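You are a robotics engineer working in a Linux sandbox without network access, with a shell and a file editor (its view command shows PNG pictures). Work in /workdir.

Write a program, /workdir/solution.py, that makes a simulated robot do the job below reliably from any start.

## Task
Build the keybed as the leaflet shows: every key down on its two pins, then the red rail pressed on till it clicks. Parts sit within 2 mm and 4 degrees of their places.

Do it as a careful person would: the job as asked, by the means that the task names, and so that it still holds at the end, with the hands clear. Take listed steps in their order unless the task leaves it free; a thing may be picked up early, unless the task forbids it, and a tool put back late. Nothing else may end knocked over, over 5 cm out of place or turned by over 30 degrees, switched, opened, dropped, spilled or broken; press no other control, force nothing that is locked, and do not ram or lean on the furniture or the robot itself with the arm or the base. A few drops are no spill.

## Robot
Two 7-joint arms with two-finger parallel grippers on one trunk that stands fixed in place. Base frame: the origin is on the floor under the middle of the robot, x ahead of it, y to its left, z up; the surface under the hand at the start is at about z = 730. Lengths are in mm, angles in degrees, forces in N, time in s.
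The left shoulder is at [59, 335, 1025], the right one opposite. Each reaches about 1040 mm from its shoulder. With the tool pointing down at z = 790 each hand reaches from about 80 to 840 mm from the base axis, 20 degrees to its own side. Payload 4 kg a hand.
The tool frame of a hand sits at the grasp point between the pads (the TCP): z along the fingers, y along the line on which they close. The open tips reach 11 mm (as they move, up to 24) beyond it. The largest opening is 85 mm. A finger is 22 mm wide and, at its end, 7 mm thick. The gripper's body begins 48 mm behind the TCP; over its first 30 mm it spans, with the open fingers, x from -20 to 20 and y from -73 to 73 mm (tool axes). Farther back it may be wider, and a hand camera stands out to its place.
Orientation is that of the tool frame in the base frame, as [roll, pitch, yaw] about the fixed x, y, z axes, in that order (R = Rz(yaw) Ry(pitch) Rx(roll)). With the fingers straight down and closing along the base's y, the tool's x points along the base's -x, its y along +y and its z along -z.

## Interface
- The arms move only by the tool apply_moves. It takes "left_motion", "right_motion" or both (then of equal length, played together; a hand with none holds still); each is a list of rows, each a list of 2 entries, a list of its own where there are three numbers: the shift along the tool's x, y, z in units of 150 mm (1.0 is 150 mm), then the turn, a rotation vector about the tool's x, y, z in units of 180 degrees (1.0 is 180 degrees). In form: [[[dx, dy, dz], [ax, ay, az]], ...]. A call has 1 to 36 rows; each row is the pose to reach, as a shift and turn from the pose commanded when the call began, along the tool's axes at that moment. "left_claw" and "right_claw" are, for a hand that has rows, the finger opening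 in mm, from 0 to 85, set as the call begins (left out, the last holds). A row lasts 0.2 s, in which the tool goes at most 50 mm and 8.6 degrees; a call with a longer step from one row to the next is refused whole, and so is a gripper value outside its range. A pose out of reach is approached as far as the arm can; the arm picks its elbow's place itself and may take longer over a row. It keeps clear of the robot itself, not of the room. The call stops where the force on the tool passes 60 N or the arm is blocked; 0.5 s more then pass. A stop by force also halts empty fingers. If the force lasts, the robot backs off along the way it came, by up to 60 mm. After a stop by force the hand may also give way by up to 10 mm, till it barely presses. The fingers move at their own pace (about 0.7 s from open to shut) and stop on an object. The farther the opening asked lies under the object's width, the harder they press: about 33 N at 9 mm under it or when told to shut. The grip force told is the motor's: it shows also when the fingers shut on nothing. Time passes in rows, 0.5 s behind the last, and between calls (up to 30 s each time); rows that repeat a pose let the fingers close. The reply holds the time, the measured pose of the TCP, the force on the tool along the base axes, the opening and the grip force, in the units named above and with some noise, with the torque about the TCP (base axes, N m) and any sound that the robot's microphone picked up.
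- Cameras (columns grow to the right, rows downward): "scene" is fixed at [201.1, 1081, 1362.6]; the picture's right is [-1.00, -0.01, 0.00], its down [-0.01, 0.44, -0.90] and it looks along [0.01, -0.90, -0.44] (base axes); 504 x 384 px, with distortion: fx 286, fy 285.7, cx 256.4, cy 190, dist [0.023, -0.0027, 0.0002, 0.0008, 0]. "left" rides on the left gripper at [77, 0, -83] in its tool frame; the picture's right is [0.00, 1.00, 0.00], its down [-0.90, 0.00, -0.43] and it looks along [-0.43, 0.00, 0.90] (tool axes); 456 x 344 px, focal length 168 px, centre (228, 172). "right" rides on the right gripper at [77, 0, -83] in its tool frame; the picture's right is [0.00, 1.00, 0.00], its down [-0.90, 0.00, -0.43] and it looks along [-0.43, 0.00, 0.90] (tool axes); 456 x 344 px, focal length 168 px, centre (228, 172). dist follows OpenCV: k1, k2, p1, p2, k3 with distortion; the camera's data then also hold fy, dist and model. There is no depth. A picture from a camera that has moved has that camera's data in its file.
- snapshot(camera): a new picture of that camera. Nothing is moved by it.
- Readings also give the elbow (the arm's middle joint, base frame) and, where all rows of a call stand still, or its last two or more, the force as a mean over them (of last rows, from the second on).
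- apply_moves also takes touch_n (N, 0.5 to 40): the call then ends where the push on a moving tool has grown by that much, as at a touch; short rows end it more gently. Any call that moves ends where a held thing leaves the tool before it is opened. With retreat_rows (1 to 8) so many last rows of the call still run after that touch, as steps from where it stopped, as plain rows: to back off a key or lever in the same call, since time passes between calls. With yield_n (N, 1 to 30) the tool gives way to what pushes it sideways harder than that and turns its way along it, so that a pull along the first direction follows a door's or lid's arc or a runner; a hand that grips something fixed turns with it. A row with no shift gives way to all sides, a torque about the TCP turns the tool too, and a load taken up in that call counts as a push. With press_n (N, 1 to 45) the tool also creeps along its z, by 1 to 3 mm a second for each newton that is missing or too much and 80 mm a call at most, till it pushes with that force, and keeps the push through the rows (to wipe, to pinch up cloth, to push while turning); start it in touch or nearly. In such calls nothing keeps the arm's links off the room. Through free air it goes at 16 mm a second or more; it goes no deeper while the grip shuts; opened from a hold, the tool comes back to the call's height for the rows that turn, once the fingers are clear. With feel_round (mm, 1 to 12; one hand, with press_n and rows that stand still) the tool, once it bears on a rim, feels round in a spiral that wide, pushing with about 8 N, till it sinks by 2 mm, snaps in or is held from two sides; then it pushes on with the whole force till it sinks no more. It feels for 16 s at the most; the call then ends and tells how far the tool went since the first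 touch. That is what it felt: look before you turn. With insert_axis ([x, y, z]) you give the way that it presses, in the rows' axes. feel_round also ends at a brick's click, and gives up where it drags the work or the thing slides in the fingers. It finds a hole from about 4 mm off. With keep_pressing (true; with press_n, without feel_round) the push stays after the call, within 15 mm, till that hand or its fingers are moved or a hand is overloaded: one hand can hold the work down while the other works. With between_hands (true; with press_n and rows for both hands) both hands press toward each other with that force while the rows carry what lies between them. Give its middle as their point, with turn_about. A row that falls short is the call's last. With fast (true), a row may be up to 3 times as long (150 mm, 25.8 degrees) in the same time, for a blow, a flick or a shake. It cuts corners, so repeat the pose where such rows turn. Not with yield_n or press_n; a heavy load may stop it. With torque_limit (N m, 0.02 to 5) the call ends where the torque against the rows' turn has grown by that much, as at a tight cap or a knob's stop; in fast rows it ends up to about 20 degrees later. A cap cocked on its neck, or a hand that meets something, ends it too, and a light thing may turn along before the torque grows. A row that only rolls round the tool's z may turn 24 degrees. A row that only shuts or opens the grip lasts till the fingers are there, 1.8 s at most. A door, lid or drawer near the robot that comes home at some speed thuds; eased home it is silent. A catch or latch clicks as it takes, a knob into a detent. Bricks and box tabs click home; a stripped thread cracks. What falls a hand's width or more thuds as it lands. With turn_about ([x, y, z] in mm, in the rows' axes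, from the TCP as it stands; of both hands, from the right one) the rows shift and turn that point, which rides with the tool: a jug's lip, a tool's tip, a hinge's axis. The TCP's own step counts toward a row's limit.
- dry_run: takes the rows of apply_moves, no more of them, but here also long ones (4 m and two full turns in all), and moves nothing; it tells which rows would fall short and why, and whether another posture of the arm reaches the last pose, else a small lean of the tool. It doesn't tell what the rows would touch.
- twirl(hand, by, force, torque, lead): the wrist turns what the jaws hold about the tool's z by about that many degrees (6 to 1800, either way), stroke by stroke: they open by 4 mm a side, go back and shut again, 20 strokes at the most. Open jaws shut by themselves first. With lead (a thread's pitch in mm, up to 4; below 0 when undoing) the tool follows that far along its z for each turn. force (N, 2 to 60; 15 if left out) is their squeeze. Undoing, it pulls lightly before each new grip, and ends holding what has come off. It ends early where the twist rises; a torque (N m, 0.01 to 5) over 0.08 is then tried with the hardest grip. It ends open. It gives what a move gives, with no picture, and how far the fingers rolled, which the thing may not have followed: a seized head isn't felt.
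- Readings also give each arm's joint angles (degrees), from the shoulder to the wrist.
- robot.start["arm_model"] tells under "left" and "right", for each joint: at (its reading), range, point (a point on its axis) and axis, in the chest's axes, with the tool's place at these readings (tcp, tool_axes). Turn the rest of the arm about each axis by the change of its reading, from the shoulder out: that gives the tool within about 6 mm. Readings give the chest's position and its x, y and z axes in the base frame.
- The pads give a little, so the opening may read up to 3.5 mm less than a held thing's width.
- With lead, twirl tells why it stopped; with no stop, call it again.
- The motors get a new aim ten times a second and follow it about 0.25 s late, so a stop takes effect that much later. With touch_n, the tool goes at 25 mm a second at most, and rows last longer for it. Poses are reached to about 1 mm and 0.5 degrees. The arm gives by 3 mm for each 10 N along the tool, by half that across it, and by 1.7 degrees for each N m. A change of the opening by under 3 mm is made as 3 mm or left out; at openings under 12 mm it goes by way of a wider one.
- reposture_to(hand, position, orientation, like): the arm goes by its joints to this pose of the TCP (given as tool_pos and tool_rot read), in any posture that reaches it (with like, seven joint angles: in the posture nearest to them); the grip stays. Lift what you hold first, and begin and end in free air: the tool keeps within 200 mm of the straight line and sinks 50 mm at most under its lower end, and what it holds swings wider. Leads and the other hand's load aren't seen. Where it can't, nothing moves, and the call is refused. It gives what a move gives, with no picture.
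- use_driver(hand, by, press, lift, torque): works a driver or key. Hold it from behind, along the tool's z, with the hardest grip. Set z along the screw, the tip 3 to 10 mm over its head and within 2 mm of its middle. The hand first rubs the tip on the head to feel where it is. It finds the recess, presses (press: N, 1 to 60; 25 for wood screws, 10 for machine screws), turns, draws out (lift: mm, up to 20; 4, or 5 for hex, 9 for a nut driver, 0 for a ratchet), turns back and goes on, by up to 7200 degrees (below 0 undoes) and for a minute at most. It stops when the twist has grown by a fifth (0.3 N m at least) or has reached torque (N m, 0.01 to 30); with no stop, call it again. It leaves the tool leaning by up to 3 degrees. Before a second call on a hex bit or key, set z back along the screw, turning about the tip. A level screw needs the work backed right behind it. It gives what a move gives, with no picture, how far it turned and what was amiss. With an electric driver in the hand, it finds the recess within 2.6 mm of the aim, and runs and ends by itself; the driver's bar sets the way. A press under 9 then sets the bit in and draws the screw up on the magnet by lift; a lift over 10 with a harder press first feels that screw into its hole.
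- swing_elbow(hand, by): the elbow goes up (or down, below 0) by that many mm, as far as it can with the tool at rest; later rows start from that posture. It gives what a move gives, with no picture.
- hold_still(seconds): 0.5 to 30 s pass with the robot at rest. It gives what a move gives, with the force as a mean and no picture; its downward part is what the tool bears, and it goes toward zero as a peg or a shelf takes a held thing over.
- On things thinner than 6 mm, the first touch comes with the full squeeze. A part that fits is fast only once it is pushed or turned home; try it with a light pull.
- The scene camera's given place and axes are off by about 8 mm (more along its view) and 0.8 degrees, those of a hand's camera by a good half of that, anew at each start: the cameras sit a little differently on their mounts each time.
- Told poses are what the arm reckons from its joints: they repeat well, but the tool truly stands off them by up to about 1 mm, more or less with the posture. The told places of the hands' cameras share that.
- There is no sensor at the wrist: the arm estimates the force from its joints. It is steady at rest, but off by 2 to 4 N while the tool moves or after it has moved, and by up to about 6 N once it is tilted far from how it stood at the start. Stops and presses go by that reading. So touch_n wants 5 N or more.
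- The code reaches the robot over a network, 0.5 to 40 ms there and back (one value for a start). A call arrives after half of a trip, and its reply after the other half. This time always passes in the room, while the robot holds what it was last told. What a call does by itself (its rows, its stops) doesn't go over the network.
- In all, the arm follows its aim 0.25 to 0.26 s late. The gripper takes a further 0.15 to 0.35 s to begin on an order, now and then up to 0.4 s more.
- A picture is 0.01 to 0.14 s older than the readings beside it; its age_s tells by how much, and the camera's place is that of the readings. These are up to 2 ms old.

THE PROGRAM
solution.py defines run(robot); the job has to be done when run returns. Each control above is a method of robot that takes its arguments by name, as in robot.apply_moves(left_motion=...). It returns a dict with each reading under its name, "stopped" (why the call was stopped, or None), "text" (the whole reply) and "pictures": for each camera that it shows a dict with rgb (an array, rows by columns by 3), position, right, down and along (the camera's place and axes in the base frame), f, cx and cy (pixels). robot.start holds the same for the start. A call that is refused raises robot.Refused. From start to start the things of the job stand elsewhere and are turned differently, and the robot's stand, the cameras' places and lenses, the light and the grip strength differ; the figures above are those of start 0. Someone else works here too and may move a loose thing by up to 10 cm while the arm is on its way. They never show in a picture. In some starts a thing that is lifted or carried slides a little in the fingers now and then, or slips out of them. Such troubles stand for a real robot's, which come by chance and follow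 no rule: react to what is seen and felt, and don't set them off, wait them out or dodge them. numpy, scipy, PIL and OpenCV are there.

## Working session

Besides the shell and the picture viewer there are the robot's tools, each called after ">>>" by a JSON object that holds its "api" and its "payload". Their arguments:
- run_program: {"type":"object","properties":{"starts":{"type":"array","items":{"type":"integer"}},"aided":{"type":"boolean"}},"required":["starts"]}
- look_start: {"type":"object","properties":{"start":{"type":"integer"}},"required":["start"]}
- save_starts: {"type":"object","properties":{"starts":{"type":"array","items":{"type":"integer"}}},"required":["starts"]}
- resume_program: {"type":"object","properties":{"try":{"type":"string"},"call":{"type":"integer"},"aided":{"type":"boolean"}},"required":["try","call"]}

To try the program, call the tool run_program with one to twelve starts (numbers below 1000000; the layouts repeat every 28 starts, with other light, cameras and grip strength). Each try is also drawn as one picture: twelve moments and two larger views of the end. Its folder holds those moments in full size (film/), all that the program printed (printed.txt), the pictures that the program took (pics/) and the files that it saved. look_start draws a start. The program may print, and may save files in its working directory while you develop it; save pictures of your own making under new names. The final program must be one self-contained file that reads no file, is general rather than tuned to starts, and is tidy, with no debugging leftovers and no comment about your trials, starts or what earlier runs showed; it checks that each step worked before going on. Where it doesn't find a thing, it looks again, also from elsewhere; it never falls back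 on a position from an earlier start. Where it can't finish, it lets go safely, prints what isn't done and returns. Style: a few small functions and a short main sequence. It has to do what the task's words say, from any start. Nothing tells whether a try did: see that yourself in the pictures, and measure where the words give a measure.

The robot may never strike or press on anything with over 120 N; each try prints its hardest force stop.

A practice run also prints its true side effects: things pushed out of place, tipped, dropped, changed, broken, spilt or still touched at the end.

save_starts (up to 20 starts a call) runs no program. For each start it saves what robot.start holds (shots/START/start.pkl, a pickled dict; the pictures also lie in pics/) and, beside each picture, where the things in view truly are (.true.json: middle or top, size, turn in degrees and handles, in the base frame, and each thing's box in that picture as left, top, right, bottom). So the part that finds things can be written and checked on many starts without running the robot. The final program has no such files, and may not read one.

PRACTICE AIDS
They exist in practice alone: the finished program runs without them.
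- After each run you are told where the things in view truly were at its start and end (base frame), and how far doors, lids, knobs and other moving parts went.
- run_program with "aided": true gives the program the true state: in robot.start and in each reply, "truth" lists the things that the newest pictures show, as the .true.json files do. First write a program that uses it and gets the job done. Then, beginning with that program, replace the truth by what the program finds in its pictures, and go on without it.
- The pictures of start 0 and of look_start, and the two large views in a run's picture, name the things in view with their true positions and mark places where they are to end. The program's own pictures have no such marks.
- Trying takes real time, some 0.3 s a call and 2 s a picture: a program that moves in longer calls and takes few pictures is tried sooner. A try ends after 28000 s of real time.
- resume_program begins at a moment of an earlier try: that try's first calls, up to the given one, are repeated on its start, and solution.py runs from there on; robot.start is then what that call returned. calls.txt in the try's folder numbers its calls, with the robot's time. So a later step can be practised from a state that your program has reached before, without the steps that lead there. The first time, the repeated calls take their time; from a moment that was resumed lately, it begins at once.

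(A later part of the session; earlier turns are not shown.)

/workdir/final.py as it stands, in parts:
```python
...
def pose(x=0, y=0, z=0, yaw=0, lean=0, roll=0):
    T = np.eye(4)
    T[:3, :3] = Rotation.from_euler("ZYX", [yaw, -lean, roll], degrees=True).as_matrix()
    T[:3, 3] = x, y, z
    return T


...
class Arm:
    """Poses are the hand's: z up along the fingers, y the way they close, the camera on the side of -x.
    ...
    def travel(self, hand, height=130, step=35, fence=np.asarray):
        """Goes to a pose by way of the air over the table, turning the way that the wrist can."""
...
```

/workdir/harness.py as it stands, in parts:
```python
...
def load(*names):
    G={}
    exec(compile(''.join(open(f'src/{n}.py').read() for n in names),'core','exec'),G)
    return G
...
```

>>> {"api": "run_program", "payload": {"starts": [616,619,621,624,626,629,631,634,636,639,641,643]}}

```text
start 616: the program ran to its end; ended at 812 s after 396 calls; force stops 0; side effects: none; picture: runs/036_start616/film.png
truly, at the start (base frame, mm): keybed frame middle [656.0, 8.0, 747.0], turned -86.0 degrees; low c piano key middle [475.0, -10.0, 738.0], turned -84.0 degrees; black piano key middle [529.0, 271.0, 744.0], turned -87.0 degrees; d piano key middle [602.0, 310.0, 738.0], turned -92.0 degrees; black piano key middle [621.0, -304.0, 744.0], turned -107.0 degrees; e piano key middle [482.0, -78.0, 738.0], turned 90.0 degrees; f piano key middle [477.0, 35.0, 738.0], turned -90.0 degrees; black piano key middle [630.0, 178.0, 744.0], turned -78.0 degrees; g piano key middle [419.0, -197.0, 738.0], turned -141.0 degrees; black piano key middle [755.0, 247.0, 744.0], turned 59.0 degrees; a piano key middle [433.0, 210.0, 738.0], turned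 -6.0 degrees; black piano key middle [487.0, 355.0, 744.0], turned -35.0 degrees; b piano key middle [464.0, -292.0, 738.0], turned -87.0 degrees; high c piano key middle [467.0, 97.0, 738.0], turned -97.0 degrees; key rail middle [631.0, -215.0, 739.0], turned -1.0 degrees; brown mailer left inner wall middle [495.0, -350.0, 731.0], turned to -0.0 degrees (shut 90.0, open 0.0)
truly, at the end (base frame, mm): keybed frame middle [656.0, 8.0, 747.0], turned -86.0 degrees; low c piano key middle [654.0, 91.0, 751.0], turned -86.0 degrees; black piano key middle [679.0, 82.0, 757.0], turned -87.0 degrees; d piano key middle [655.0, 68.0, 751.0], turned -86.0 degrees; black piano key middle [683.0, 13.0, 757.0], turned -87.0 degrees; e piano key middle [657.0, 43.0, 751.0], turned -86.0 degrees; f piano key middle [658.0, 20.0, 751.0], turned -87.0 degrees; black piano key middle [681.0, 54.0, 757.0], turned -86.0 degrees; g piano key middle [660.0, -3.0, 751.0], turned -87.0 degrees; black piano key middle [687.0, -41.0, 757.0], turned -87.0 degrees; a piano key middle [661.0, -27.0, 751.0], turned -86.0 degrees; black piano key middle [685.0, -13.0, 757.0], turned -87.0 degrees; b piano key middle [663.0, -50.0, 751.0], turned -87.0 degrees; high c piano key middle [664.0, -74.0, 751.0], turned -87.0 degrees; key rail middle [720.0, 12.0, 763.0], turned -86.0 degrees; claw arm middle [455.0, 451.0, 759.0], turned -75.0 degrees
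truly, parts that move: brown mailer left inner wall turns from 90 (shut) to 0 (open) degrees: -0 at the start, -0 to -0 on the way, -0 at the end; brown mailer front wall turns from 90 (shut) to 0 (open) degrees: 0 at the start, 0 to 0 on the way, 0 at the end; brown mailer left back ear turns from 90 (shut) to 0 (open) degrees: 0 at the start, 0 to 0 on the way, 0 at the end; brown mailer left lid wing turns from 90 (shut) to 0 (open) degrees: 0 at the start, 0 to 0 on the way, 0 at the end; brown mailer tuck flap turns from 90 (shut) to 0 (open) degrees: -0 at the start, -0 to -0 on the way, -0 at the end; brown mailer left wall top turns from 90 (shut) to 0 (open) degrees: -0 at the start, -0 to -0 on the way, -0 at the end; brown mailer left front ear turns from 90 (shut) to 0 (open) degrees: -0 at the start, -0 to -0 on the way, -0 at the end; brown mailer left outer wall turns from 90 (shut) to 0 (open) degrees: -0 at the start, -0 to -0 on the way, -0 at the end
Trying again: the C3 key is not where it was

start 619: the program ran to its end; ended at 708 s after 350 calls; force stops 0; side effects: none; picture: runs/036_start619/film.png
truly, at the start (base frame, mm): keybed frame middle [691.0, -23.0, 747.0], turned -90.0 degrees; low c piano key middle [494.0, -41.0, 738.0], turned -75.0 degrees; black piano key middle [464.0, 199.0, 744.0], turned -99.0 degrees; d piano key middle [482.0, 100.0, 738.0], turned -89.0 degrees; black piano key middle [795.0, -190.0, 744.0], turned -99.0 degrees; e piano key middle [494.0, -202.0, 738.0], turned -90.0 degrees; f piano key middle [513.0, 146.0, 738.0], turned 89.0 degrees; black piano key middle [783.0, 196.0, 744.0], turned -46.0 degrees; g piano key middle [486.0, -328.0, 738.0], turned 151.0 degrees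; black piano key middle [462.0, 283.0, 744.0], turned 48.0 degrees; a piano key middle [585.0, 284.0, 738.0], turned -103.0 degrees; black piano key middle [685.0, 178.0, 744.0], turned -92.0 degrees; b piano key middle [501.0, -141.0, 738.0], turned -95.0 degrees; high c piano key middle [493.0, 45.0, 738.0], turned -92.0 degrees; key rail middle [700.0, -336.0, 739.0], turned 126.0 degrees; claw arm middle [505.0, 401.0, 759.0], turned -75.0 degrees
truly, at the end (base frame, mm): keybed frame middle [675.0, -26.0, 747.0], turned -92.0 degrees; low c piano key middle [682.0, 56.0, 751.0], turned -92.0 degrees; black piano key middle [703.0, -24.0, 757.0], turned -92.0 degrees; d piano key middle [680.0, 32.0, 751.0], turned -92.0 degrees; black piano key middle [703.0, -50.0, 757.0], turned -92.0 degrees; e piano key middle [680.0, 9.0, 751.0], turned -92.0 degrees; f piano key middle [679.0, -14.0, 751.0], turned -92.0 degrees; black piano key middle [702.0, -77.0, 757.0], turned -91.0 degrees; g piano key middle [679.0, -38.0, 751.0], turned -92.0 degrees; black piano key middle [706.0, 46.0, 757.0], turned -92.0 degrees; a piano key middle [678.0, -62.0, 751.0], turned -92.0 degrees; black piano key middle [704.0, 18.0, 757.0], turned -92.0 degrees; b piano key middle [677.0, -85.0, 751.0], turned -92.0 degrees; high c piano key middle [676.0, -108.0, 751.0], turned -92.0 degrees; key rail middle [739.0, -28.0, 763.0], turned -92.0 degrees; brown mailer left front ear middle [475.0, -474.0, 731.0], turned to -0.0 degrees (shut 90.0, open 0.0)
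truly, parts that move: brown mailer left front ear turns from 90 (shut) to 0 (open) degrees: -0 at the start, -0 to -0 on the way, -0 at the end; brown mailer left inner wall turns from 90 (shut) to 0 (open) degrees: -0 at the start, -0 to -0 on the way, -0 at the end; brown mailer left lid wing turns from 90 (shut) to 0 (open) degrees: 0 at the start, 0 to 0 on the way, 0 at the end; brown mailer left back ear turns from 90 (shut) to 0 (open) degrees: 0 at the start, 0 to 0 on the way, 0 at the end

start 621: the program ran to its end; ended at 827 s after 387 calls; force stops 0; side effects: none; picture: runs/036_start621/film.png
truly, at the start (base frame, mm): keybed frame middle [729.0, -181.0, 747.0], turned -89.0 degrees; low c piano key middle [509.0, -235.0, 738.0], turned -111.0 degrees; black piano key middle [501.0, 60.0, 744.0], turned 92.0 degrees; d piano key middle [484.0, 7.0, 738.0], turned 90.0 degrees; black piano key middle [516.0, -448.0, 744.0], turned -85.0 degrees; e piano key middle [500.0, -313.0, 738.0], turned -90.0 degrees; f piano key middle [555.0, -130.0, 738.0], turned -93.0 degrees; black piano key middle [660.0, 4.0, 744.0], turned 101.0 degrees; g piano key middle [503.0, -370.0, 738.0], turned -83.0 degrees; black piano key middle [578.0, 122.0, 744.0], turned 47.0 degrees; a piano key middle [763.0, 35.0, 738.0], turned 22.0 degrees; black piano key middle [678.0, 97.0, 744.0], turned 143.0 degrees; b piano key middle [549.0, -492.0, 738.0], turned 86.0 degrees; high c piano key middle [529.0, -64.0, 738.0], turned -97.0 degrees; key rail middle [744.0, -482.0, 739.0], turned -40.0 degrees; brown mailer left inner wall middle [545.0, -550.0, 731.0], turned to -0.0 degrees (shut 90.0, open 0.0)
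truly, at the end (base frame, mm): keybed frame middle [699.0, -184.0, 747.0], turned -94.0 degrees; low c piano key middle [709.0, -102.0, 751.0], turned -94.0 degrees; black piano key middle [732.0, -113.0, 757.0], turned -94.0 degrees; d piano key middle [707.0, -125.0, 751.0], turned -94.0 degrees; black piano key middle [730.0, -141.0, 757.0], turned -94.0 degrees; e piano key middle [705.0, -149.0, 751.0], turned -94.0 degrees; f piano key middle [704.0, -172.0, 751.0], turned -94.0 degrees; black piano key middle [725.0, -209.0, 757.0], turned -95.0 degrees; g piano key middle [701.0, -196.0, 751.0], turned -94.0 degrees; black piano key middle [726.0, -183.0, 757.0], turned -94.0 degrees; a piano key middle [699.0, -219.0, 751.0], turned -94.0 degrees; black piano key middle [723.0, -236.0, 757.0], turned -94.0 degrees; b piano key middle [698.0, -243.0, 751.0], turned -94.0 degrees; key rail middle [763.0, -189.0, 763.0], turned 86.0 degrees; model hip block middle [515.0, 390.0, 742.0], turned -78.0 degrees; brown mailer left front ear middle [475.0, -624.0, 731.0], turned to -0.0 degrees (shut 90.0, open 0.0)
truly, parts that move: brown mailer left inner wall turns from 90 (shut) to 0 (open) degrees: -0 at the start, -0 to -0 on the way, -0 at the end; brown mailer left lid wing turns from 90 (shut) to 0 (open) degrees: 0 at the start, 0 to 0 on the way, 0 at the end; brown mailer left back ear turns from 90 (shut) to 0 (open) degrees: 0 at the start, 0 to 0 on the way, 0 at the end; brown mailer left outer wall turns from 90 (shut) to 0 (open) degrees: -0 at the start, -0 to -0 on the way, -0 at the end; brown mailer left wall top turns from 90 (shut) to 0 (open) degrees: -0 at the start, -0 to -0 on the way, -0 at the end; brown mailer left front ear turns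 from 90 (shut) to 0 (open) degrees: -0 at the start, -0 to -0 on the way, -0 at the end; brown mailer front wall turns from 90 (shut) to 0 (open) degrees: 0 at the start, 0 to 0 on the way, 0 at the end

start 624: the program ran to its end; ended at 785 s after 360 calls; force stops 0; side effects: none; picture: runs/036_start624/film.png
truly, at the start (base frame, mm): keybed frame middle [680.0, -84.0, 747.0], turned -90.0 degrees; low c piano key middle [472.0, 10.0, 738.0], turned -89.0 degrees; black piano key middle [520.0, 145.0, 744.0], turned -94.0 degrees; d piano key middle [512.0, 58.0, 738.0], turned -94.0 degrees; black piano key middle [654.0, -278.0, 744.0], turned 112.0 degrees; e piano key middle [437.0, -342.0, 738.0], turned 4.0 degrees; f piano key middle [501.0, -87.0, 738.0], turned -103.0 degrees; black piano key middle [514.0, 270.0, 744.0], turned 78.0 degrees; g piano key middle [496.0, -234.0, 738.0], turned 101.0 degrees; black piano key middle [620.0, 100.0, 744.0], turned 175.0 degrees; a piano key middle [515.0, 108.0, 738.0], turned -89.0 degrees; black piano key middle [607.0, 220.0, 744.0], turned -139.0 degrees; b piano key middle [482.0, -179.0, 738.0], turned -91.0 degrees; high c piano key middle [738.0, 204.0, 738.0], turned 138.0 degrees; key rail middle [727.0, -385.0, 739.0], turned -164.0 degrees; bent model leg middle [616.0, 335.0, 769.0], turned -70.0 degrees
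truly, at the end (base frame, mm): keybed frame middle [678.0, -87.0, 747.0], turned -90.0 degrees; low c piano key middle [682.0, -4.0, 751.0], turned -90.0 degrees; black piano key middle [706.0, -14.0, 757.0], turned -90.0 degrees; d piano key middle [682.0, -28.0, 751.0], turned -90.0 degrees; black piano key middle [706.0, -42.0, 757.0], turned -90.0 degrees; e piano key middle [682.0, -52.0, 751.0], turned -90.0 degrees; f piano key middle [682.0, -74.0, 751.0], turned -90.0 degrees; black piano key middle [706.0, -111.0, 757.0], turned -90.0 degrees; g piano key middle [682.0, -98.0, 751.0], turned -90.0 degrees; black piano key middle [706.0, -84.0, 757.0], turned -90.0 degrees; a piano key middle [681.0, -122.0, 751.0], turned -90.0 degrees; black piano key middle [706.0, -137.0, 757.0], turned -89.0 degrees; b piano key middle [681.0, -145.0, 751.0], turned -90.0 degrees; high c piano key middle [682.0, -169.0, 751.0], turned -89.0 degrees; key rail middle [742.0, -87.0, 763.0], turned -90.0 degrees; brown mailer left front ear middle [475.0, -524.0, 731.0], turned to -0.0 degrees (shut 90.0, open 0.0)
truly, parts that move: brown mailer left front ear turns from 90 (shut) to 0 (open) degrees: -0 at the start, -0 to -0 on the way, -0 at the end; brown mailer left inner wall turns from 90 (shut) to 0 (open) degrees: -0 at the start, -0 to -0 on the way, -0 at the end; brown mailer left lid wing turns from 90 (shut) to 0 (open) degrees: 0 at the start, 0 to 0 on the way, 0 at the end; brown mailer left back ear turns from 90 (shut) to 0 (open) degrees: 0 at the start, 0 to 0 on the way, 0 at the end; brown mailer left wall top turns from 90 (shut) to 0 (open) degrees: -0 at the start, -0 to -0 on the way, -0 at the end; brown mailer left outer wall turns from 90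 (shut) to 0 (open) degrees: -0 at the start, -0 to -0 on the way, -0 at the end

start 626: the program ran to its end; ended at 770 s after 376 calls; force stops 0; side effects: none; picture: runs/036_start626/film.png
truly, at the start (base frame, mm): keybed frame middle [689.0, -105.0, 747.0], turned 90.0 degrees; low c piano key middle [457.0, -100.0, 738.0], turned -91.0 degrees; black piano key middle [584.0, 76.0, 744.0], turned 169.0 degrees; d piano key middle [442.0, 139.0, 738.0], turned 88.0 degrees; black piano key middle [442.0, -363.0, 744.0], turned 86.0 degrees; e piano key middle [427.0, -264.0, 738.0], turned -165.0 degrees; f piano key middle [448.0, -45.0, 738.0], turned -81.0 degrees; black piano key middle [755.0, 90.0, 744.0], turned 114.0 degrees; g piano key middle [701.0, -384.0, 738.0], turned -31.0 degrees; black piano key middle [723.0, 157.0, 744.0], turned 85.0 degrees; a piano key middle [499.0, 240.0, 738.0], turned 133.0 degrees; black piano key middle [508.0, 20.0, 744.0], turned -104.0 degrees; b piano key middle [507.0, -157.0, 738.0], turned -98.0 degrees; high c piano key middle [542.0, -263.0, 738.0], turned -177.0 degrees; key rail middle [693.0, -277.0, 739.0], turned 180.0 degrees; brown mailer left inner wall middle [495.0, -450.0, 731.0], turned to -0.0 degrees (shut 90.0, open 0.0)
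truly, at the end (base frame, mm): keybed frame middle [688.0, -105.0, 747.0], turned 91.0 degrees; low c piano key middle [685.0, -188.0, 751.0], turned 91.0 degrees; black piano key middle [660.0, -109.0, 757.0], turned 91.0 degrees; d piano key middle [685.0, -164.0, 751.0], turned 90.0 degrees; black piano key middle [661.0, -151.0, 757.0], turned 91.0 degrees; e piano key middle [685.0, -141.0, 751.0], turned 91.0 degrees; f piano key middle [685.0, -117.0, 751.0], turned 90.0 degrees; black piano key middle [659.0, -55.0, 757.0], turned 90.0 degrees; g piano key middle [685.0, -94.0, 751.0], turned 91.0 degrees; black piano key middle [660.0, -82.0, 757.0], turned 90.0 degrees; a piano key middle [684.0, -70.0, 751.0], turned 90.0 degrees; black piano key middle [660.0, -178.0, 757.0], turned 91.0 degrees; b piano key middle [685.0, -47.0, 751.0], turned 91.0 degrees; high c piano key middle [684.0, -23.0, 751.0], turned 91.0 degrees; key rail middle [624.0, -106.0, 763.0], turned -89.0 degrees; brown mailer left front ear middle [425.0, -524.0, 731.0], turned to -0.0 degrees (shut 90.0, open 0.0)
truly, parts that move: brown mailer left inner wall turns from 90 (shut) to 0 (open) degrees: -0 at the start, -0 to -0 on the way, -0 at the end; brown mailer left front ear turns from 90 (shut) to 0 (open) degrees: -0 at the start, -0 to -0 on the way, -0 at the end; brown mailer left back ear turns from 90 (shut) to 0 (open) degrees: 0 at the start, 0 to 0 on the way, 0 at the end; brown mailer left lid wing turns from 90 (shut) to 0 (open) degrees: 0 at the start, 0 to 0 on the way, 0 at the end; brown mailer left wall top turns from 90 (shut) to 0 (open) degrees: -0 at the start, -0 to -0 on the way, -0 at the end; brown mailer left outer wall turns from 90 (shut)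 to 0 (open) degrees: -0 at the start, -0 to -0 on the way, -0 at the end
Trying again: the G key is not where it was

start 629: the program ran to its end; ended at 884 s after 424 calls; force stops 0; side effects: none; picture: runs/036_start629/film.png
truly, at the start (base frame, mm): keybed frame middle [708.0, -88.0, 747.0], turned -94.0 degrees; low c piano key middle [520.0, -106.0, 738.0], turned -86.0 degrees; black piano key middle [487.0, 243.0, 744.0], turned -100.0 degrees; d piano key middle [559.0, 175.0, 738.0], turned -79.0 degrees; black piano key middle [693.0, -281.0, 744.0], turned 74.0 degrees; e piano key middle [542.0, -258.0, 738.0], turned -78.0 degrees; f piano key middle [524.0, -62.0, 738.0], turned -88.0 degrees; black piano key middle [748.0, 189.0, 744.0], turned 125.0 degrees; g piano key middle [444.0, -325.0, 738.0], turned 3.0 degrees; black piano key middle [755.0, 93.0, 744.0], turned -123.0 degrees; a piano key middle [456.0, 117.0, 738.0], turned -171.0 degrees; black piano key middle [596.0, 76.0, 744.0], turned 124.0 degrees; b piano key middle [509.0, -188.0, 738.0], turned -93.0 degrees; high c piano key middle [495.0, 5.0, 738.0], turned -101.0 degrees; key rail middle [626.0, -351.0, 739.0], turned 168.0 degrees; claw arm middle [505.0, 351.0, 759.0], turned -75.0 degrees
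truly, at the end (base frame, mm): keybed frame middle [708.0, -88.0, 747.0], turned -94.0 degrees; low c piano key middle [717.0, -6.0, 751.0], turned -94.0 degrees; black piano key middle [739.0, -45.0, 757.0], turned -94.0 degrees; d piano key middle [716.0, -29.0, 751.0], turned -94.0 degrees; black piano key middle [734.0, -113.0, 757.0], turned -94.0 degrees; e piano key middle [714.0, -53.0, 751.0], turned -93.0 degrees; f piano key middle [712.0, -76.0, 751.0], turned -94.0 degrees; black piano key middle [733.0, -140.0, 757.0], turned -94.0 degrees; g piano key middle [711.0, -100.0, 751.0], turned -94.0 degrees; black piano key middle [741.0, -17.0, 757.0], turned -94.0 degrees; a piano key middle [709.0, -123.0, 751.0], turned -94.0 degrees; black piano key middle [735.0, -87.0, 757.0], turned -94.0 degrees; b piano key middle [708.0, -147.0, 751.0], turned -94.0 degrees; high c piano key middle [706.0, -170.0, 751.0], turned -94.0 degrees; key rail middle [772.0, -92.0, 763.0], turned -94.0 degrees; brown mailer left front ear middle [475.0, -524.0, 732.0], turned to -0.0 degrees (shut 90.0, open 0.0)
truly, parts that move: brown mailer left front ear turns from 90 (shut) to 0 (open) degrees: -0 at the start, -0 to -0 on the way, -0 at the end; brown mailer left inner wall turns from 90 (shut) to 0 (open) degrees: -0 at the start, -0 to -0 on the way, 0 at the end; brown mailer left lid wing turns from 90 (shut) to 0 (open) degrees: 0 at the start, 0 to 0 on the way, 0 at the end; brown mailer left back ear turns from 90 (shut) to 0 (open) degrees: 0 at the start, 0 to 0 on the way, 0 at the end; brown mailer front wall turns from 90 (shut) to 0 (open) degrees: 0 at the start, 0 to 0 on the way, 0 at the end
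Trying again: the right arm did not arrive: stopped in row 7 (right hand): the held thing left the tool; the commanded pose is now the measured one

start 631: the program ran to its end; ended at 917 s after 430 calls; force stops 0; side effects: none; picture: runs/036_start631/film.png
truly, at the start (base frame, mm): keybed frame middle [693.0, -117.0, 747.0], turned 90.0 degrees; low c piano key middle [509.0, -60.0, 738.0], turned -91.0 degrees; black piano key middle [603.0, 193.0, 744.0], turned -68.0 degrees; d piano key middle [675.0, 139.0, 738.0], turned -91.0 degrees; black piano key middle [537.0, -316.0, 744.0], turned -86.0 degrees; e piano key middle [509.0, -160.0, 738.0], turned -87.0 degrees; f piano key middle [525.0, 6.0, 738.0], turned -83.0 degrees; black piano key middle [675.0, 251.0, 744.0], turned -78.0 degrees; g piano key middle [492.0, -236.0, 738.0], turned -87.0 degrees; black piano key middle [707.0, 59.0, 744.0], turned -108.0 degrees; a piano key middle [587.0, 302.0, 738.0], turned -92.0 degrees; black piano key middle [744.0, 181.0, 744.0], turned -82.0 degrees; b piano key middle [510.0, -102.0, 738.0], turned -89.0 degrees; high c piano key middle [490.0, 63.0, 738.0], turned -100.0 degrees; key rail middle [716.0, -350.0, 739.0], turned -52.0 degrees; brown mailer left inner wall middle [545.0, -400.0, 731.0], turned to -0.0 degrees (shut 90.0, open 0.0)
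truly, at the end (base frame, mm): keybed frame middle [693.0, -117.0, 747.0], turned 89.0 degrees; g piano key middle [689.0, -105.0, 751.0], turned 89.0 degrees; black piano key middle [666.0, -66.0, 757.0], turned 90.0 degrees; b piano key middle [691.0, -58.0, 751.0], turned 89.0 degrees; high c piano key middle [691.0, -34.0, 751.0], turned 89.0 degrees; brown mailer left front ear middle [475.0, -474.0, 731.0], turned to -0.0 degrees (shut 90.0, open 0.0); brown mailer front wall middle [474.0, -565.0, 731.0], turned to 0.0 degrees (shut 90.0, open 0.0); claw arm middle [505.0, 401.0, 759.0], turned -75.0 degrees; model hip block middle [515.0, 540.0, 742.0], turned -78.0 degrees; brown mailer left outer wall middle [545.0, -461.0, 731.0], turned to -0.0 degrees (shut 90.0, open 0.0); brown mailer left wall top middle [545.0, -430.0, 731.0], turned to -0.0 degrees (shut 90.0, open 0.0); brown mailer right front ear middle [475.0, -656.0, 731.0], turned to -0.0 degrees (shut 90.0, open 0.0); brown mailer left inner wall middle [545.0, -400.0, 731.0], turned to -0.0 degrees (shut 90.0, open 0.0); brown mailer middle [545.0, -565.0, 731.0], turned -90.0 degrees; bent model leg middle [616.0, 385.0, 769.0], turned -70.0 degrees; brown mailer left back ear middle [615.0, -474.0, 731.0], turned to 0.0 degrees (shut 90.0, open 0.0)
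truly, parts that move: brown mailer left inner wall turns from 90 (shut) to 0 (open) degrees: -0 at the start, -0 to -0 on the way, -0 at the end; brown mailer left front ear turns from 90 (shut) to 0 (open) degrees: -0 at the start, -0 to -0 on the way, -0 at the end; brown mailer left lid wing turns from 90 (shut) to 0 (open) degrees: 0 at the start, 0 to 0 on the way, 0 at the end; brown mailer front wall turns from 90 (shut) to 0 (open) degrees: 0 at the start, 0 to 0 on the way, 0 at the end; brown mailer left outer wall turns from 90 (shut) to 0 (open) degrees: -0 at the start, -0 to -0 on the way, -0 at the end; brown mailer left wall top turns from 90 (shut) to 0 (open) degrees: -0 at the start, -0 to -0 on the way, -0 at the end; brown mailer right front ear turns from 90 (shut) to 0 (open) degrees: -0 at the start, -0 to -0 on the way, -0 at the end; brown mailer left back ear turns from 90 (shut) to 0 (open) degrees: 0 at the start, 0 to 0 on the way, 0 at the end
Trying again: the C3 key is not where it was

start 634: the program ran to its end; ended at 1100 s after 512 calls; force stops 0; side effects: none; picture: runs/036_start634/film.png
truly, at the start (base frame, mm): keybed frame middle [737.0, -13.0, 747.0], turned -80.0 degrees; low c piano key middle [514.0, -66.0, 738.0], turned -75.0 degrees; black piano key middle [549.0, 45.0, 744.0], turned 99.0 degrees; d piano key middle [514.0, 100.0, 738.0], turned -83.0 degrees; black piano key middle [489.0, -303.0, 744.0], turned 38.0 degrees; e piano key middle [534.0, -141.0, 738.0], turned -102.0 degrees; f piano key middle [531.0, -1.0, 738.0], turned -87.0 degrees; black piano key middle [537.0, 290.0, 744.0], turned 138.0 degrees; g piano key middle [500.0, -218.0, 738.0], turned -89.0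 degrees; black piano key middle [683.0, 240.0, 744.0], turned 91.0 degrees; a piano key middle [495.0, 180.0, 738.0], turned -108.0 degrees; black piano key middle [604.0, 234.0, 744.0], turned -175.0 degrees; b piano key middle [775.0, -252.0, 738.0], turned 0.0 degrees; high c piano key middle [781.0, 245.0, 738.0], turned -23.0 degrees; key rail middle [634.0, -303.0, 739.0], turned 75.0 degrees; brown mailer left inner wall middle [545.0, -400.0, 731.0], turned to -0.0 degrees (shut 90.0, open 0.0)
truly, at the end (base frame, mm): keybed frame middle [708.0, -11.0, 747.0], turned -77.0 degrees; low c piano key middle [693.0, 71.0, 751.0], turned -77.0 degrees; black piano key middle [740.0, -28.0, 757.0], turned -77.0 degrees; d piano key middle [698.0, 48.0, 751.0], turned -77.0 degrees; black piano key middle [734.0, -1.0, 757.0], turned -77.0 degrees; e piano key middle [704.0, 25.0, 751.0], turned -77.0 degrees; f piano key middle [709.0, 1.0, 751.0], turned -77.0 degrees; black piano key middle [725.0, 38.0, 757.0], turned -77.0 degrees; g piano key middle [714.0, -21.0, 751.0], turned -77.0 degrees; black piano key middle [746.0, -53.0, 757.0], turned -77.0 degrees; a piano key middle [719.0, -44.0, 751.0], turned -77.0 degrees; b piano key middle [724.0, -67.0, 751.0], turned -77.0 degrees; high c piano key middle [729.0, -90.0, 751.0], turned -77.0 degrees; key rail middle [770.0, 3.0, 763.0], turned 103.0 degrees; brown mailer left front ear middle [475.0, -474.0, 731.0], turned to -0.0 degrees (shut 90.0, open 0.0); brown mailer front wall middle [474.0, -565.0, 731.0], turned to 0.0 degrees (shut 90.0, open 0.0)
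truly, parts that move: brown mailer left inner wall turns from 90 (shut) to 0 (open) degrees: -0 at the start, -0 to -0 on the way, -0 at the end; brown mailer left front ear turns from 90 (shut) to 0 (open) degrees: -0 at the start, -0 to -0 on the way, -0 at the end; brown mailer left lid wing turns from 90 (shut) to 0 (open) degrees: 0 at the start, 0 to 0 on the way, 0 at the end; brown mailer left back ear turns from 90 (shut) to 0 (open) degrees: 0 at the start, 0 to 0 on the way, 0 at the end; brown mailer left wall top turns from 90 (shut) to 0 (open) degrees: -0 at the start, -0 to -0 on the way, -0 at the end; brown mailer front wall turns from 90 (shut) to 0 (open) degrees: 0 at the start, 0 to 0 on the way, 0 at the end; brown mailer left outer wall turns from 90 (shut) to 0 (open) degrees: -0 at the start, -0 to -0 on the way, -0 at the end
Trying again: the right arm did not arrive: stopped in row 6 (right hand): the held thing left the tool; the commanded pose is now the measured one

start 636: the program ran to its end; ended at 721 s after 354 calls; force stops 0; side effects: none; picture: runs/036_start636/film.png
truly, at the start (base frame, mm): keybed frame middle [693.0, -35.0, 747.0], turned -88.0 degrees; low c piano key middle [521.0, -55.0, 738.0], turned -91.0 degrees; black piano key middle [692.0, 237.0, 744.0], turned 107.0 degrees; d piano key middle [505.0, 162.0, 738.0], turned -95.0 degrees; black piano key middle [645.0, -267.0, 744.0], turned 165.0 degrees; e piano key middle [419.0, -279.0, 738.0], turned 3.0 degrees; f piano key middle [497.0, 8.0, 738.0], turned -87.0 degrees; black piano key middle [694.0, 149.0, 744.0], turned -72.0 degrees; g piano key middle [539.0, -243.0, 738.0], turned -128.0 degrees; black piano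 key middle [609.0, 154.0, 744.0], turned -19.0 degrees; a piano key middle [454.0, 277.0, 738.0], turned 24.0 degrees; black piano key middle [614.0, 255.0, 744.0], turned -165.0 degrees; b piano key middle [505.0, -136.0, 738.0], turned -84.0 degrees; high c piano key middle [515.0, 57.0, 738.0], turned -88.0 degrees; key rail middle [734.0, -303.0, 739.0], turned 86.0 degrees; brown mailer left inner wall middle [545.0, -400.0, 731.0], turned to -0.0 degrees (shut 90.0, open 0.0)
truly, at the end (base frame, mm): keybed frame middle [677.0, -37.0, 747.0], turned -90.0 degrees; low c piano key middle [681.0, 45.0, 751.0], turned -90.0 degrees; black piano key middle [704.0, -88.0, 757.0], turned -91.0 degrees; d piano key middle [681.0, 21.0, 751.0], turned -90.0 degrees; black piano key middle [704.0, -34.0, 757.0], turned -91.0 degrees; e piano key middle [680.0, -2.0, 751.0], turned -90.0 degrees; f piano key middle [680.0, -26.0, 751.0], turned -91.0 degrees; black piano key middle [704.0, 7.0, 757.0], turned -91.0 degrees; g piano key middle [679.0, -49.0, 751.0], turned -91.0 degrees; black piano key middle [705.0, 35.0, 757.0], turned -91.0 degrees; a piano key middle [679.0, -73.0, 751.0], turned -90.0 degrees; black piano key middle [704.0, -61.0, 757.0], turned -90.0 degrees; b piano key middle [680.0, -96.0, 751.0], turned -91.0 degrees; high c piano key middle [679.0, -120.0, 751.0], turned -90.0 degrees; key rail middle [741.0, -37.0, 763.0], turned 90.0 degrees; brown mailer left front ear middle [475.0, -474.0, 731.0], turned to -0.0 degrees (shut 90.0, open 0.0)
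truly, parts that move: brown mailer left inner wall turns from 90 (shut) to 0 (open) degrees: -0 at the start, -0 to -0 on the way, -0 at the end; brown mailer left front ear turns from 90 (shut) to 0 (open) degrees: -0 at the start, -0 to -0 on the way, -0 at the end; brown mailer left lid wing turns from 90 (shut) to 0 (open) degrees: 0 at the start, 0 to 0 on the way, 0 at the end; brown mailer front wall turns from 90 (shut) to 0 (open) degrees: 0 at the start, 0 to 0 on the way, 0 at the end; brown mailer left outer wall turns from 90 (shut) to 0 (open) degrees: -0 at the start, -0 to -0 on the way, -0 at the end

start 639: the program ran to its end; ended at 871 s after 405 calls; force stops 0; side effects: none; picture: runs/036_start639/film.png
truly, at the start (base frame, mm): keybed frame middle [663.0, -81.0, 747.0], turned -85.0 degrees; low c piano key middle [449.0, -72.0, 738.0], turned -87.0 degrees; black piano key middle [663.0, 222.0, 744.0], turned 77.0 degrees; d piano key middle [449.0, 37.0, 738.0], turned -84.0 degrees; black piano key middle [429.0, -331.0, 744.0], turned -29.0 degrees; e piano key middle [458.0, -204.0, 738.0], turned -89.0 degrees; f piano key middle [668.0, -296.0, 738.0], turned 88.0 degrees; black piano key middle [543.0, 190.0, 744.0], turned 79.0 degrees; g piano key middle [532.0, -296.0, 738.0], turned 35.0 degrees; black piano key middle [643.0, 141.0, 744.0], turned -117.0 degrees; a piano key middle [446.0, 197.0, 738.0], turned -18.0 degrees; black piano key middle [706.0, 74.0, 744.0], turned 90.0 degrees; b piano key middle [484.0, -143.0, 738.0], turned -85.0 degrees; high c piano key middle [433.0, -26.0, 738.0], turned -86.0 degrees; key rail middle [583.0, -392.0, 739.0], turned 177.0 degrees; brown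 mailer left inner wall middle [495.0, -450.0, 731.0], turned to -0.0 degrees (shut 90.0, open 0.0)
truly, at the end (base frame, mm): keybed frame middle [662.0, -81.0, 747.0], turned -85.0 degrees; low c piano key middle [658.0, 1.0, 751.0], turned -85.0 degrees; black piano key middle [692.0, -102.0, 757.0], turned -85.0 degrees; d piano key middle [661.0, -23.0, 751.0], turned -85.0 degrees; black piano key middle [689.0, -75.0, 757.0], turned -85.0 degrees; e piano key middle [663.0, -46.0, 751.0], turned -85.0 degrees; f piano key middle [665.0, -69.0, 751.0], turned -85.0 degrees; black piano key middle [683.0, -6.0, 757.0], turned -85.0 degrees; g piano key middle [667.0, -93.0, 751.0], turned -85.0 degrees; black piano key middle [686.0, -34.0, 757.0], turned -85.0 degrees; a piano key middle [669.0, -116.0, 751.0], turned -85.0 degrees; black piano key middle [695.0, -128.0, 757.0], turned -85.0 degrees; b piano key middle [671.0, -140.0, 751.0], turned -85.0 degrees; high c piano key middle [673.0, -163.0, 751.0], turned -85.0 degrees; key rail middle [726.0, -76.0, 763.0], turned 95.0 degrees; brown mailer left front ear middle [425.0, -524.0, 731.0], turned to -0.0 degrees (shut 90.0, open 0.0)
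truly, parts that move: brown mailer left inner wall turns from 90 (shut) to 0 (open) degrees: -0 at the start, -0 to -0 on the way, -0 at the end; brown mailer left front ear turns from 90 (shut) to 0 (open) degrees: -0 at the start, -0 to -0 on the way, -0 at the end; brown mailer left back ear turns from 90 (shut) to 0 (open) degrees: 0 at the start, 0 to 0 on the way, 0 at the end; brown mailer left lid wing turns from 90 (shut) to 0 (open) degrees: 0 at the start, 0 to 0 on the way, 0 at the end
Trying again: the G key is not where it was

start 641: the program ran to its end; ended at 662 s after 329 calls; force stops 0; side effects: none; picture: runs/036_start641/film.png
truly, at the start (base frame, mm): keybed frame middle [623.0, -81.0, 747.0], turned -89.0 degrees; low c piano key middle [443.0, -153.0, 738.0], turned -88.0 degrees; black piano key middle [575.0, 262.0, 744.0], turned 88.0 degrees; d piano key middle [451.0, 43.0, 738.0], turned -85.0 degrees; black piano key middle [394.0, -407.0, 744.0], turned 172.0 degrees; e piano key middle [459.0, -196.0, 738.0], turned -88.0 degrees; f piano key middle [440.0, -69.0, 738.0], turned -85.0 degrees; black piano key middle [633.0, 116.0, 744.0], turned 8.0 degrees; g piano key middle [519.0, -265.0, 738.0], turned -106.0 degrees; black piano key middle [427.0, 192.0, 744.0], turned -87.0 degrees; a piano key middle [461.0, 123.0, 738.0], turned -88.0 degrees; black piano key middle [714.0, 148.0, 744.0], turned -53.0 degrees; b piano key middle [489.0, -380.0, 738.0], turned -69.0 degrees; high c piano key middle [448.0, -2.0, 738.0], turned -88.0 degrees; key rail middle [688.0, -358.0, 739.0], turned 60.0 degrees; brown mailer left inner wall middle [495.0, -451.0, 731.0], turned to -0.0 degrees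 (shut 90.0, open 0.0)
truly, at the end (base frame, mm): keybed frame middle [623.0, -81.0, 747.0], turned -89.0 degrees; low c piano key middle [625.0, 1.0, 751.0], turned -89.0 degrees; black piano key middle [651.0, -104.0, 757.0], turned -89.0 degrees; d piano key middle [626.0, -23.0, 751.0], turned -89.0 degrees; e piano key middle [626.0, -46.0, 751.0], turned -89.0 degrees; f piano key middle [627.0, -69.0, 751.0], turned -89.0 degrees; black piano key middle [650.0, -36.0, 757.0], turned -89.0 degrees; g piano key middle [626.0, -93.0, 751.0], turned -89.0 degrees; black piano key middle [650.0, -8.0, 757.0], turned -90.0 degrees; a piano key middle [627.0, -116.0, 751.0], turned -89.0 degrees; black piano key middle [651.0, -77.0, 757.0], turned -89.0 degrees; b piano key middle [627.0, -140.0, 751.0], turned -89.0 degrees; high c piano key middle [628.0, -163.0, 751.0], turned -89.0 degrees; key rail middle [687.0, -80.0, 763.0], turned 91.0 degrees; brown mailer left front ear middle [425.0, -524.0, 731.0], turned to -0.0 degrees (shut 90.0, open 0.0); model hip block middle [465.0, 490.0, 742.0], turned -78.0 degrees
truly, parts that move: brown mailer left inner wall turns from 90 (shut) to 0 (open) degrees: -0 at the start, -0 to -0 on the way, -0 at the end; brown mailer left front ear turns from 90 (shut) to 0 (open) degrees: -0 at the start, -0 to -0 on the way, -0 at the end; brown mailer left back ear turns from 90 (shut) to 0 (open) degrees: 0 at the start, 0 to 0 on the way, 0 at the end; brown mailer left lid wing turns from 90 (shut) to 0 (open) degrees: 0 at the start, 0 to 0 on the way, 0 at the end; brown mailer left wall top turns from 90 (shut) to 0 (open) degrees: -0 at the start, -0 to -0 on the way, -0 at the end; brown mailer front wall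 turns from 90 (shut) to 0 (open) degrees: 0 at the start, 0 to 0 on the way, 0 at the end; brown mailer left outer wall turns from 90 (shut) to 0 (open) degrees: -0 at the start, -0 to -0 on the way, -0 at the end

start 643: the program ran to its end; ended at 857 s after 417 calls; force stops 0; side effects: none; picture: runs/036_start643/film.png
truly, at the start (base frame, mm): keybed frame middle [764.0, -244.0, 747.0], turned -174.0 degrees; low c piano key middle [809.0, -18.0, 738.0], turned 169.0 degrees; black piano key middle [681.0, 10.0, 744.0], turned 5.0 degrees; d piano key middle [541.0, 5.0, 738.0], turned -88.0 degrees; black piano key middle [556.0, -269.0, 744.0], turned -94.0 degrees; e piano key middle [727.0, -466.0, 738.0], turned -82.0 degrees; f piano key middle [609.0, -120.0, 738.0], turned -94.0 degrees; black piano key middle [670.0, 102.0, 744.0], turned 59.0 degrees; g piano key middle [555.0, -313.0, 738.0], turned -93.0 degrees; black piano key middle [671.0, 199.0, 744.0], turned 24.0 degrees; a piano key middle [547.0, 94.0, 738.0], turned -71.0 degrees; black piano key middle [788.0, 162.0, 744.0], turned 44.0 degrees; b piano key middle [560.0, -216.0, 738.0], turned -95.0 degrees; high c piano key middle [547.0, -53.0, 738.0], turned -93.0 degrees; key rail middle [719.0, -385.0, 739.0], turned -2.0 degrees; claw arm middle [555.0, 301.0, 759.0], turned -75.0 degrees
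truly, at the end (base frame, mm): keybed frame middle [653.0, -244.0, 747.0], turned -174.0 degrees; low c piano key middle [735.0, -238.0, 751.0], turned -174.0 degrees; black piano key middle [700.0, -266.0, 757.0], turned -174.0 degrees; d piano key middle [712.0, -241.0, 751.0], turned -174.0 degrees; black piano key middle [728.0, -263.0, 757.0], turned -174.0 degrees; e piano key middle [688.0, -243.0, 751.0], turned -174.0 degrees; f piano key middle [665.0, -246.0, 751.0], turned -174.0 degrees; black piano key middle [659.0, -271.0, 757.0], turned -173.0 degrees; g piano key middle [642.0, -248.0, 751.0], turned -174.0 degrees; black piano key middle [633.0, -274.0, 757.0], turned -174.0 degrees; a piano key middle [619.0, -250.0, 751.0], turned -174.0 degrees; black piano key middle [606.0, -276.0, 757.0], turned -174.0 degrees; b piano key middle [595.0, -253.0, 751.0], turned -173.0 degrees; high c piano key middle [571.0, -255.0, 751.0], turned -174.0 degrees; key rail middle [660.0, -307.0, 763.0], turned 6.0 degrees; brown mailer left front ear middle [525.0, -574.0, 731.0], turned to -0.0 degrees (shut 90.0, open 0.0)
truly, parts that move: brown mailer left front ear turns from 90 (shut) to 0 (open) degrees: -0 at the start, -0 to -0 on the way, -0 at the end; brown mailer left inner wall turns from 90 (shut) to 0 (open) degrees: -0 at the start, -0 to -0 on the way, -0 at the end; brown mailer left wall top turns from 90 (shut) to 0 (open) degrees: -0 at the start, -0 to -0 on the way, -0 at the end; brown mailer left outer wall turns from 90 (shut) to 0 (open) degrees: -0 at the start, -0 to -0 on the way, -0 at the end; brown mailer left lid wing turns from 90 (shut) to 0 (open) degrees: 0 at the start, 0 to 0 on the way, 0 at the end
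```

View /workdir/runs/036_start631/film.png

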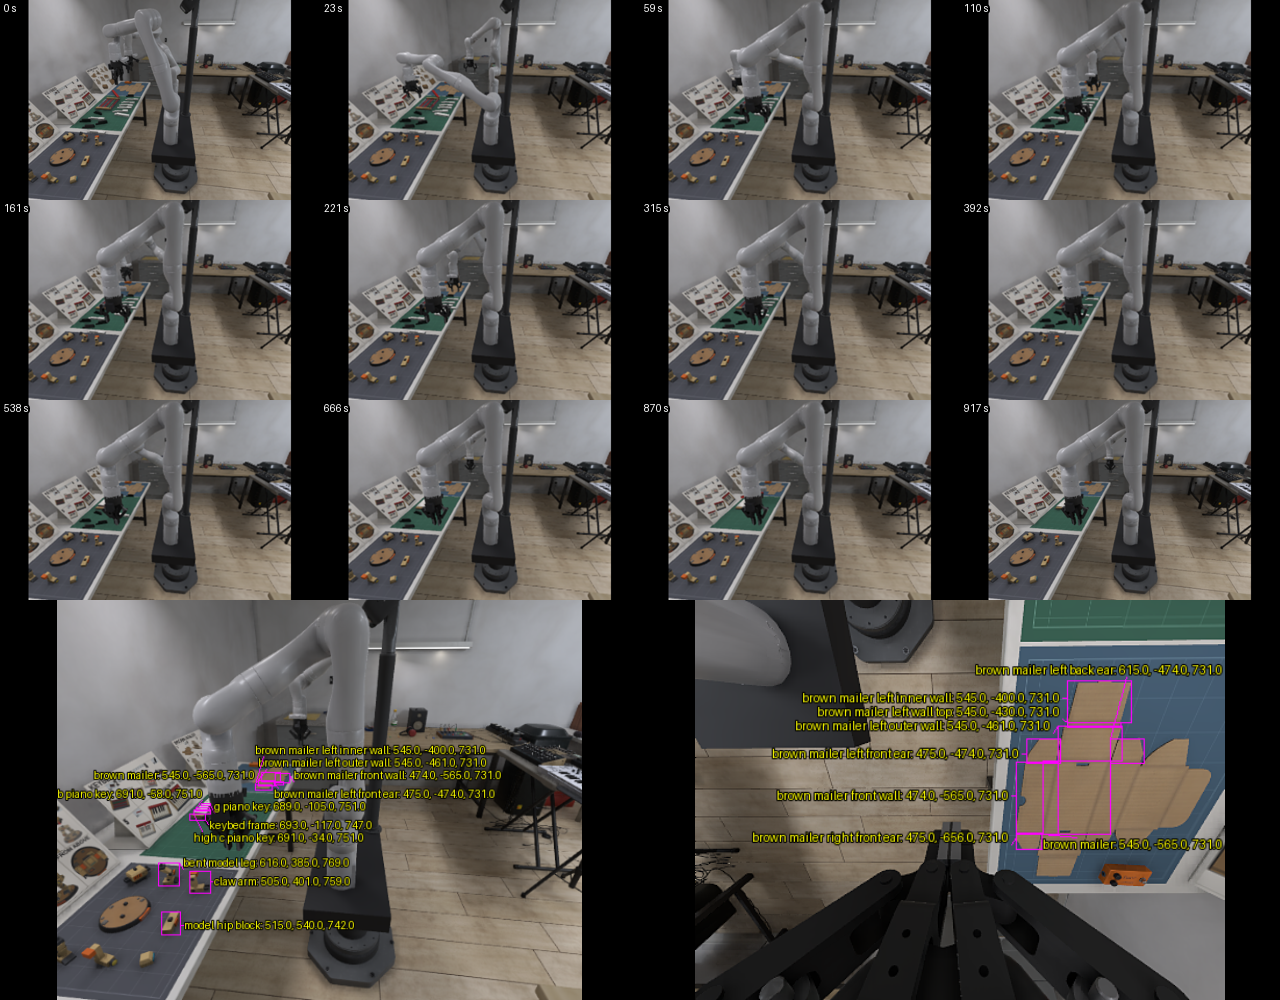

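```bash
cd /workdir; ls runs/036_start631 runs/036_start631/film; ls runs/036_start631/pics | tail -8; for s in 616 619 621 624 626 629 631 634 636 639 641 643; do echo $s $(grep -c -i -E "snap|click" runs/036_start$s/calls.txt) $(cat runs/036_start$s/printed.txt | wc -l); done; tail -25 runs/036_start631/calls.txt | cut -c1-200
```

```text
runs/036_start631:
calls.txt
film
film.png
pics
printed.txt
solution.py

runs/036_start631/film:
00_0s.png
01_23s.png
02_59s.png
03_110s.png
04_161s.png
05_221s.png
06_315s.png
07_392s.png
08_538s.png
09_666s.png
10_870s.png
11_917s.png
438_right.json
438_right.png
445_right.json
445_right.png
458_right.json
458_right.png
466_right.json
466_right.png
616 70 1
619 50 0
621 53 0
624 49 0
626 69 1
629 71 1
631 72 1
634 94 1
636 50 0
639 70 1
641 48 0
643 56 0
406 851.9 s apply_moves
407 853.7 s apply_moves
408 855.6 s apply_moves
409 858.9 s apply_moves
410 859.0 s snapshot
411 860.4 s apply_moves
412 861.3 s apply_moves
413 863.6 s apply_moves
414 865.0 s apply_moves
415 869.9 s apply_moves
416 872.4 s apply_moves
417 872.5 s snapshot
418 874.8 s apply_moves
419 876.1 s apply_moves
420 878.9 s apply_moves
421 896.1 s apply_moves
422 898.0 s apply_moves
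423 899.5 s apply_moves
424 901.1 s apply_moves
425 902.4 s apply_moves
426 906.2 s apply_moves
427 909.1 s apply_moves
428 911.7 s apply_moves
429 915.8 s apply_moves
430 916.6 s reposture_to
```

```bash
cd /workdir; python - <<'E'
import glob,cv2,numpy as np
ims=[]
for s in (621,631,634,641):
    f=sorted(glob.glob(f'runs/036_start{s}/pics/*.png'),key=lambda p:int(p.split('/')[-1].split('_')[0]))[-1]
    print(f); im=cv2.imread(f); im=cv2.resize(im[:260,60:400],None,fx=2,fy=2,interpolation=cv2.INTER_CUBIC); cv2.putText(im,str(s),(5,25),0,0.9,(0,255,255),2); ims.append(im)
cv2.imwrite('v/last36.png',np.vstack([np.hstack(ims[:2]),np.hstack(ims[2:])]))
E
tail -14 runs/036_start616/calls.txt; tail -14 runs/036_start641/calls.txt
```

```text
runs/036_start621/pics/419_right.png
runs/036_start631/pics/466_right.png
runs/036_start634/pics/549_left.png
runs/036_start641/pics/359_right.png
383 768.9 s snapshot
384 771.1 s apply_moves
385 772.4 s apply_moves
386 775.8 s apply_moves
387 789.0 s apply_moves
388 790.1 s apply_moves
389 791.6 s apply_moves
390 793.1 s apply_moves
391 795.6 s apply_moves
392 799.6 s apply_moves
393 802.6 s apply_moves
394 805.1 s apply_moves
395 810.0 s apply_moves
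396 812.2 s reposture_to
316 624.9 s apply_moves
317 626.3 s apply_moves
318 629.4 s apply_moves
319 637.8 s apply_moves
320 639.1 s apply_moves
321 640.6 s apply_moves
322 642.0 s apply_moves
323 643.7 s apply_moves
324 647.2 s apply_moves
325 650.1 s apply_moves
326 652.7 s apply_moves
327 657.8 s apply_moves
328 660.1 s apply_moves
329 661.7 s reposture_to
```

View /workdir/v/last36.png

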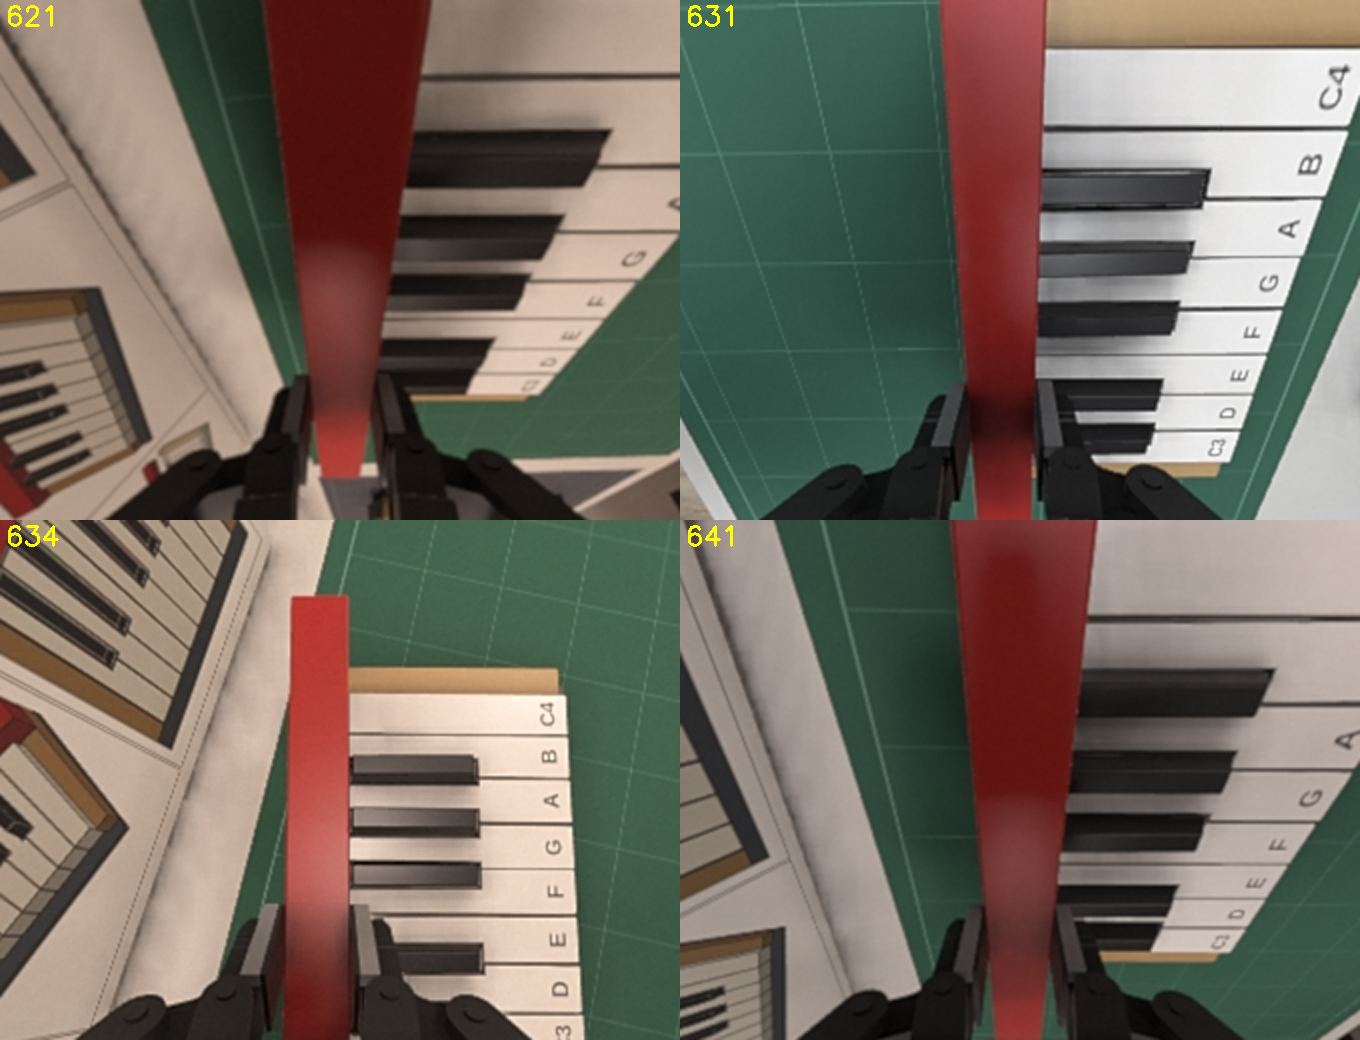

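```bash
cd /workdir; cp solution.py old/clean_036.py; cat > src/y_inspect.py <<'E'


def run(robot):
    arm = Arm(robot, "left")
    seen = {}
    for y in (0, -120):
        arm.travel(pose(620, y, 900, 0, 0))
        reply = robot.snapshot(camera="left")
        for thing in reply["truth"]:
            if "key" in str(thing.get("name")):
                seen[(thing["name"], tuple(np.round(thing["middle"])))] = thing
    for (name, middle), thing in seen.items():
        print(name, thing["middle"], {k: v for k, v in thing.items() if "turn" in k})
E
cat final.py src/y_inspect.py > solution.py; python - <<'E'
import glob,json
f=sorted(glob.glob('/workdir/shots/*/pics/*.true.json'))[0]; d=json.load(open(f)); print(str(d)[:700])
E
```

```text
{'time_s': 0.0, 'things': [{'name': 'keybed frame', 'centre': [656.0, 8.0, 747.0], 'size': [224.0, 158.0, 34.0], 'yaw': -86.0, 'tilt': 0, 'foot_top_z': [730.0, 764.0], 'box': [89, 163, 189, 221]}, {'name': 'low c piano key', 'centre': [475.0, -10.0, 738.0], 'size': [22.0, 135.0, 17.0], 'yaw': -84.0, 'tilt': 0, 'foot_top_z': [730.0, 747.0], 'box': [98, 91, 134, 153]}, {'name': 'black piano key', 'centre': [529.0, 271.0, 744.0], 'size': [12.0, 86.0, 28.0], 'yaw': -87.0, 'tilt': 0, 'foot_top_z': [730.0, 758.0], 'box': [238, 128, 244, 164]}, {'name': 'd piano key', 'centre': [602.0, 310.0, 738.0], 'size': [22.0, 135.0, 17.0], 'yaw': -92.0, 'tilt': 0, 'foot_top_z': [730.0, 747.0], 'box': [250, 14
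```

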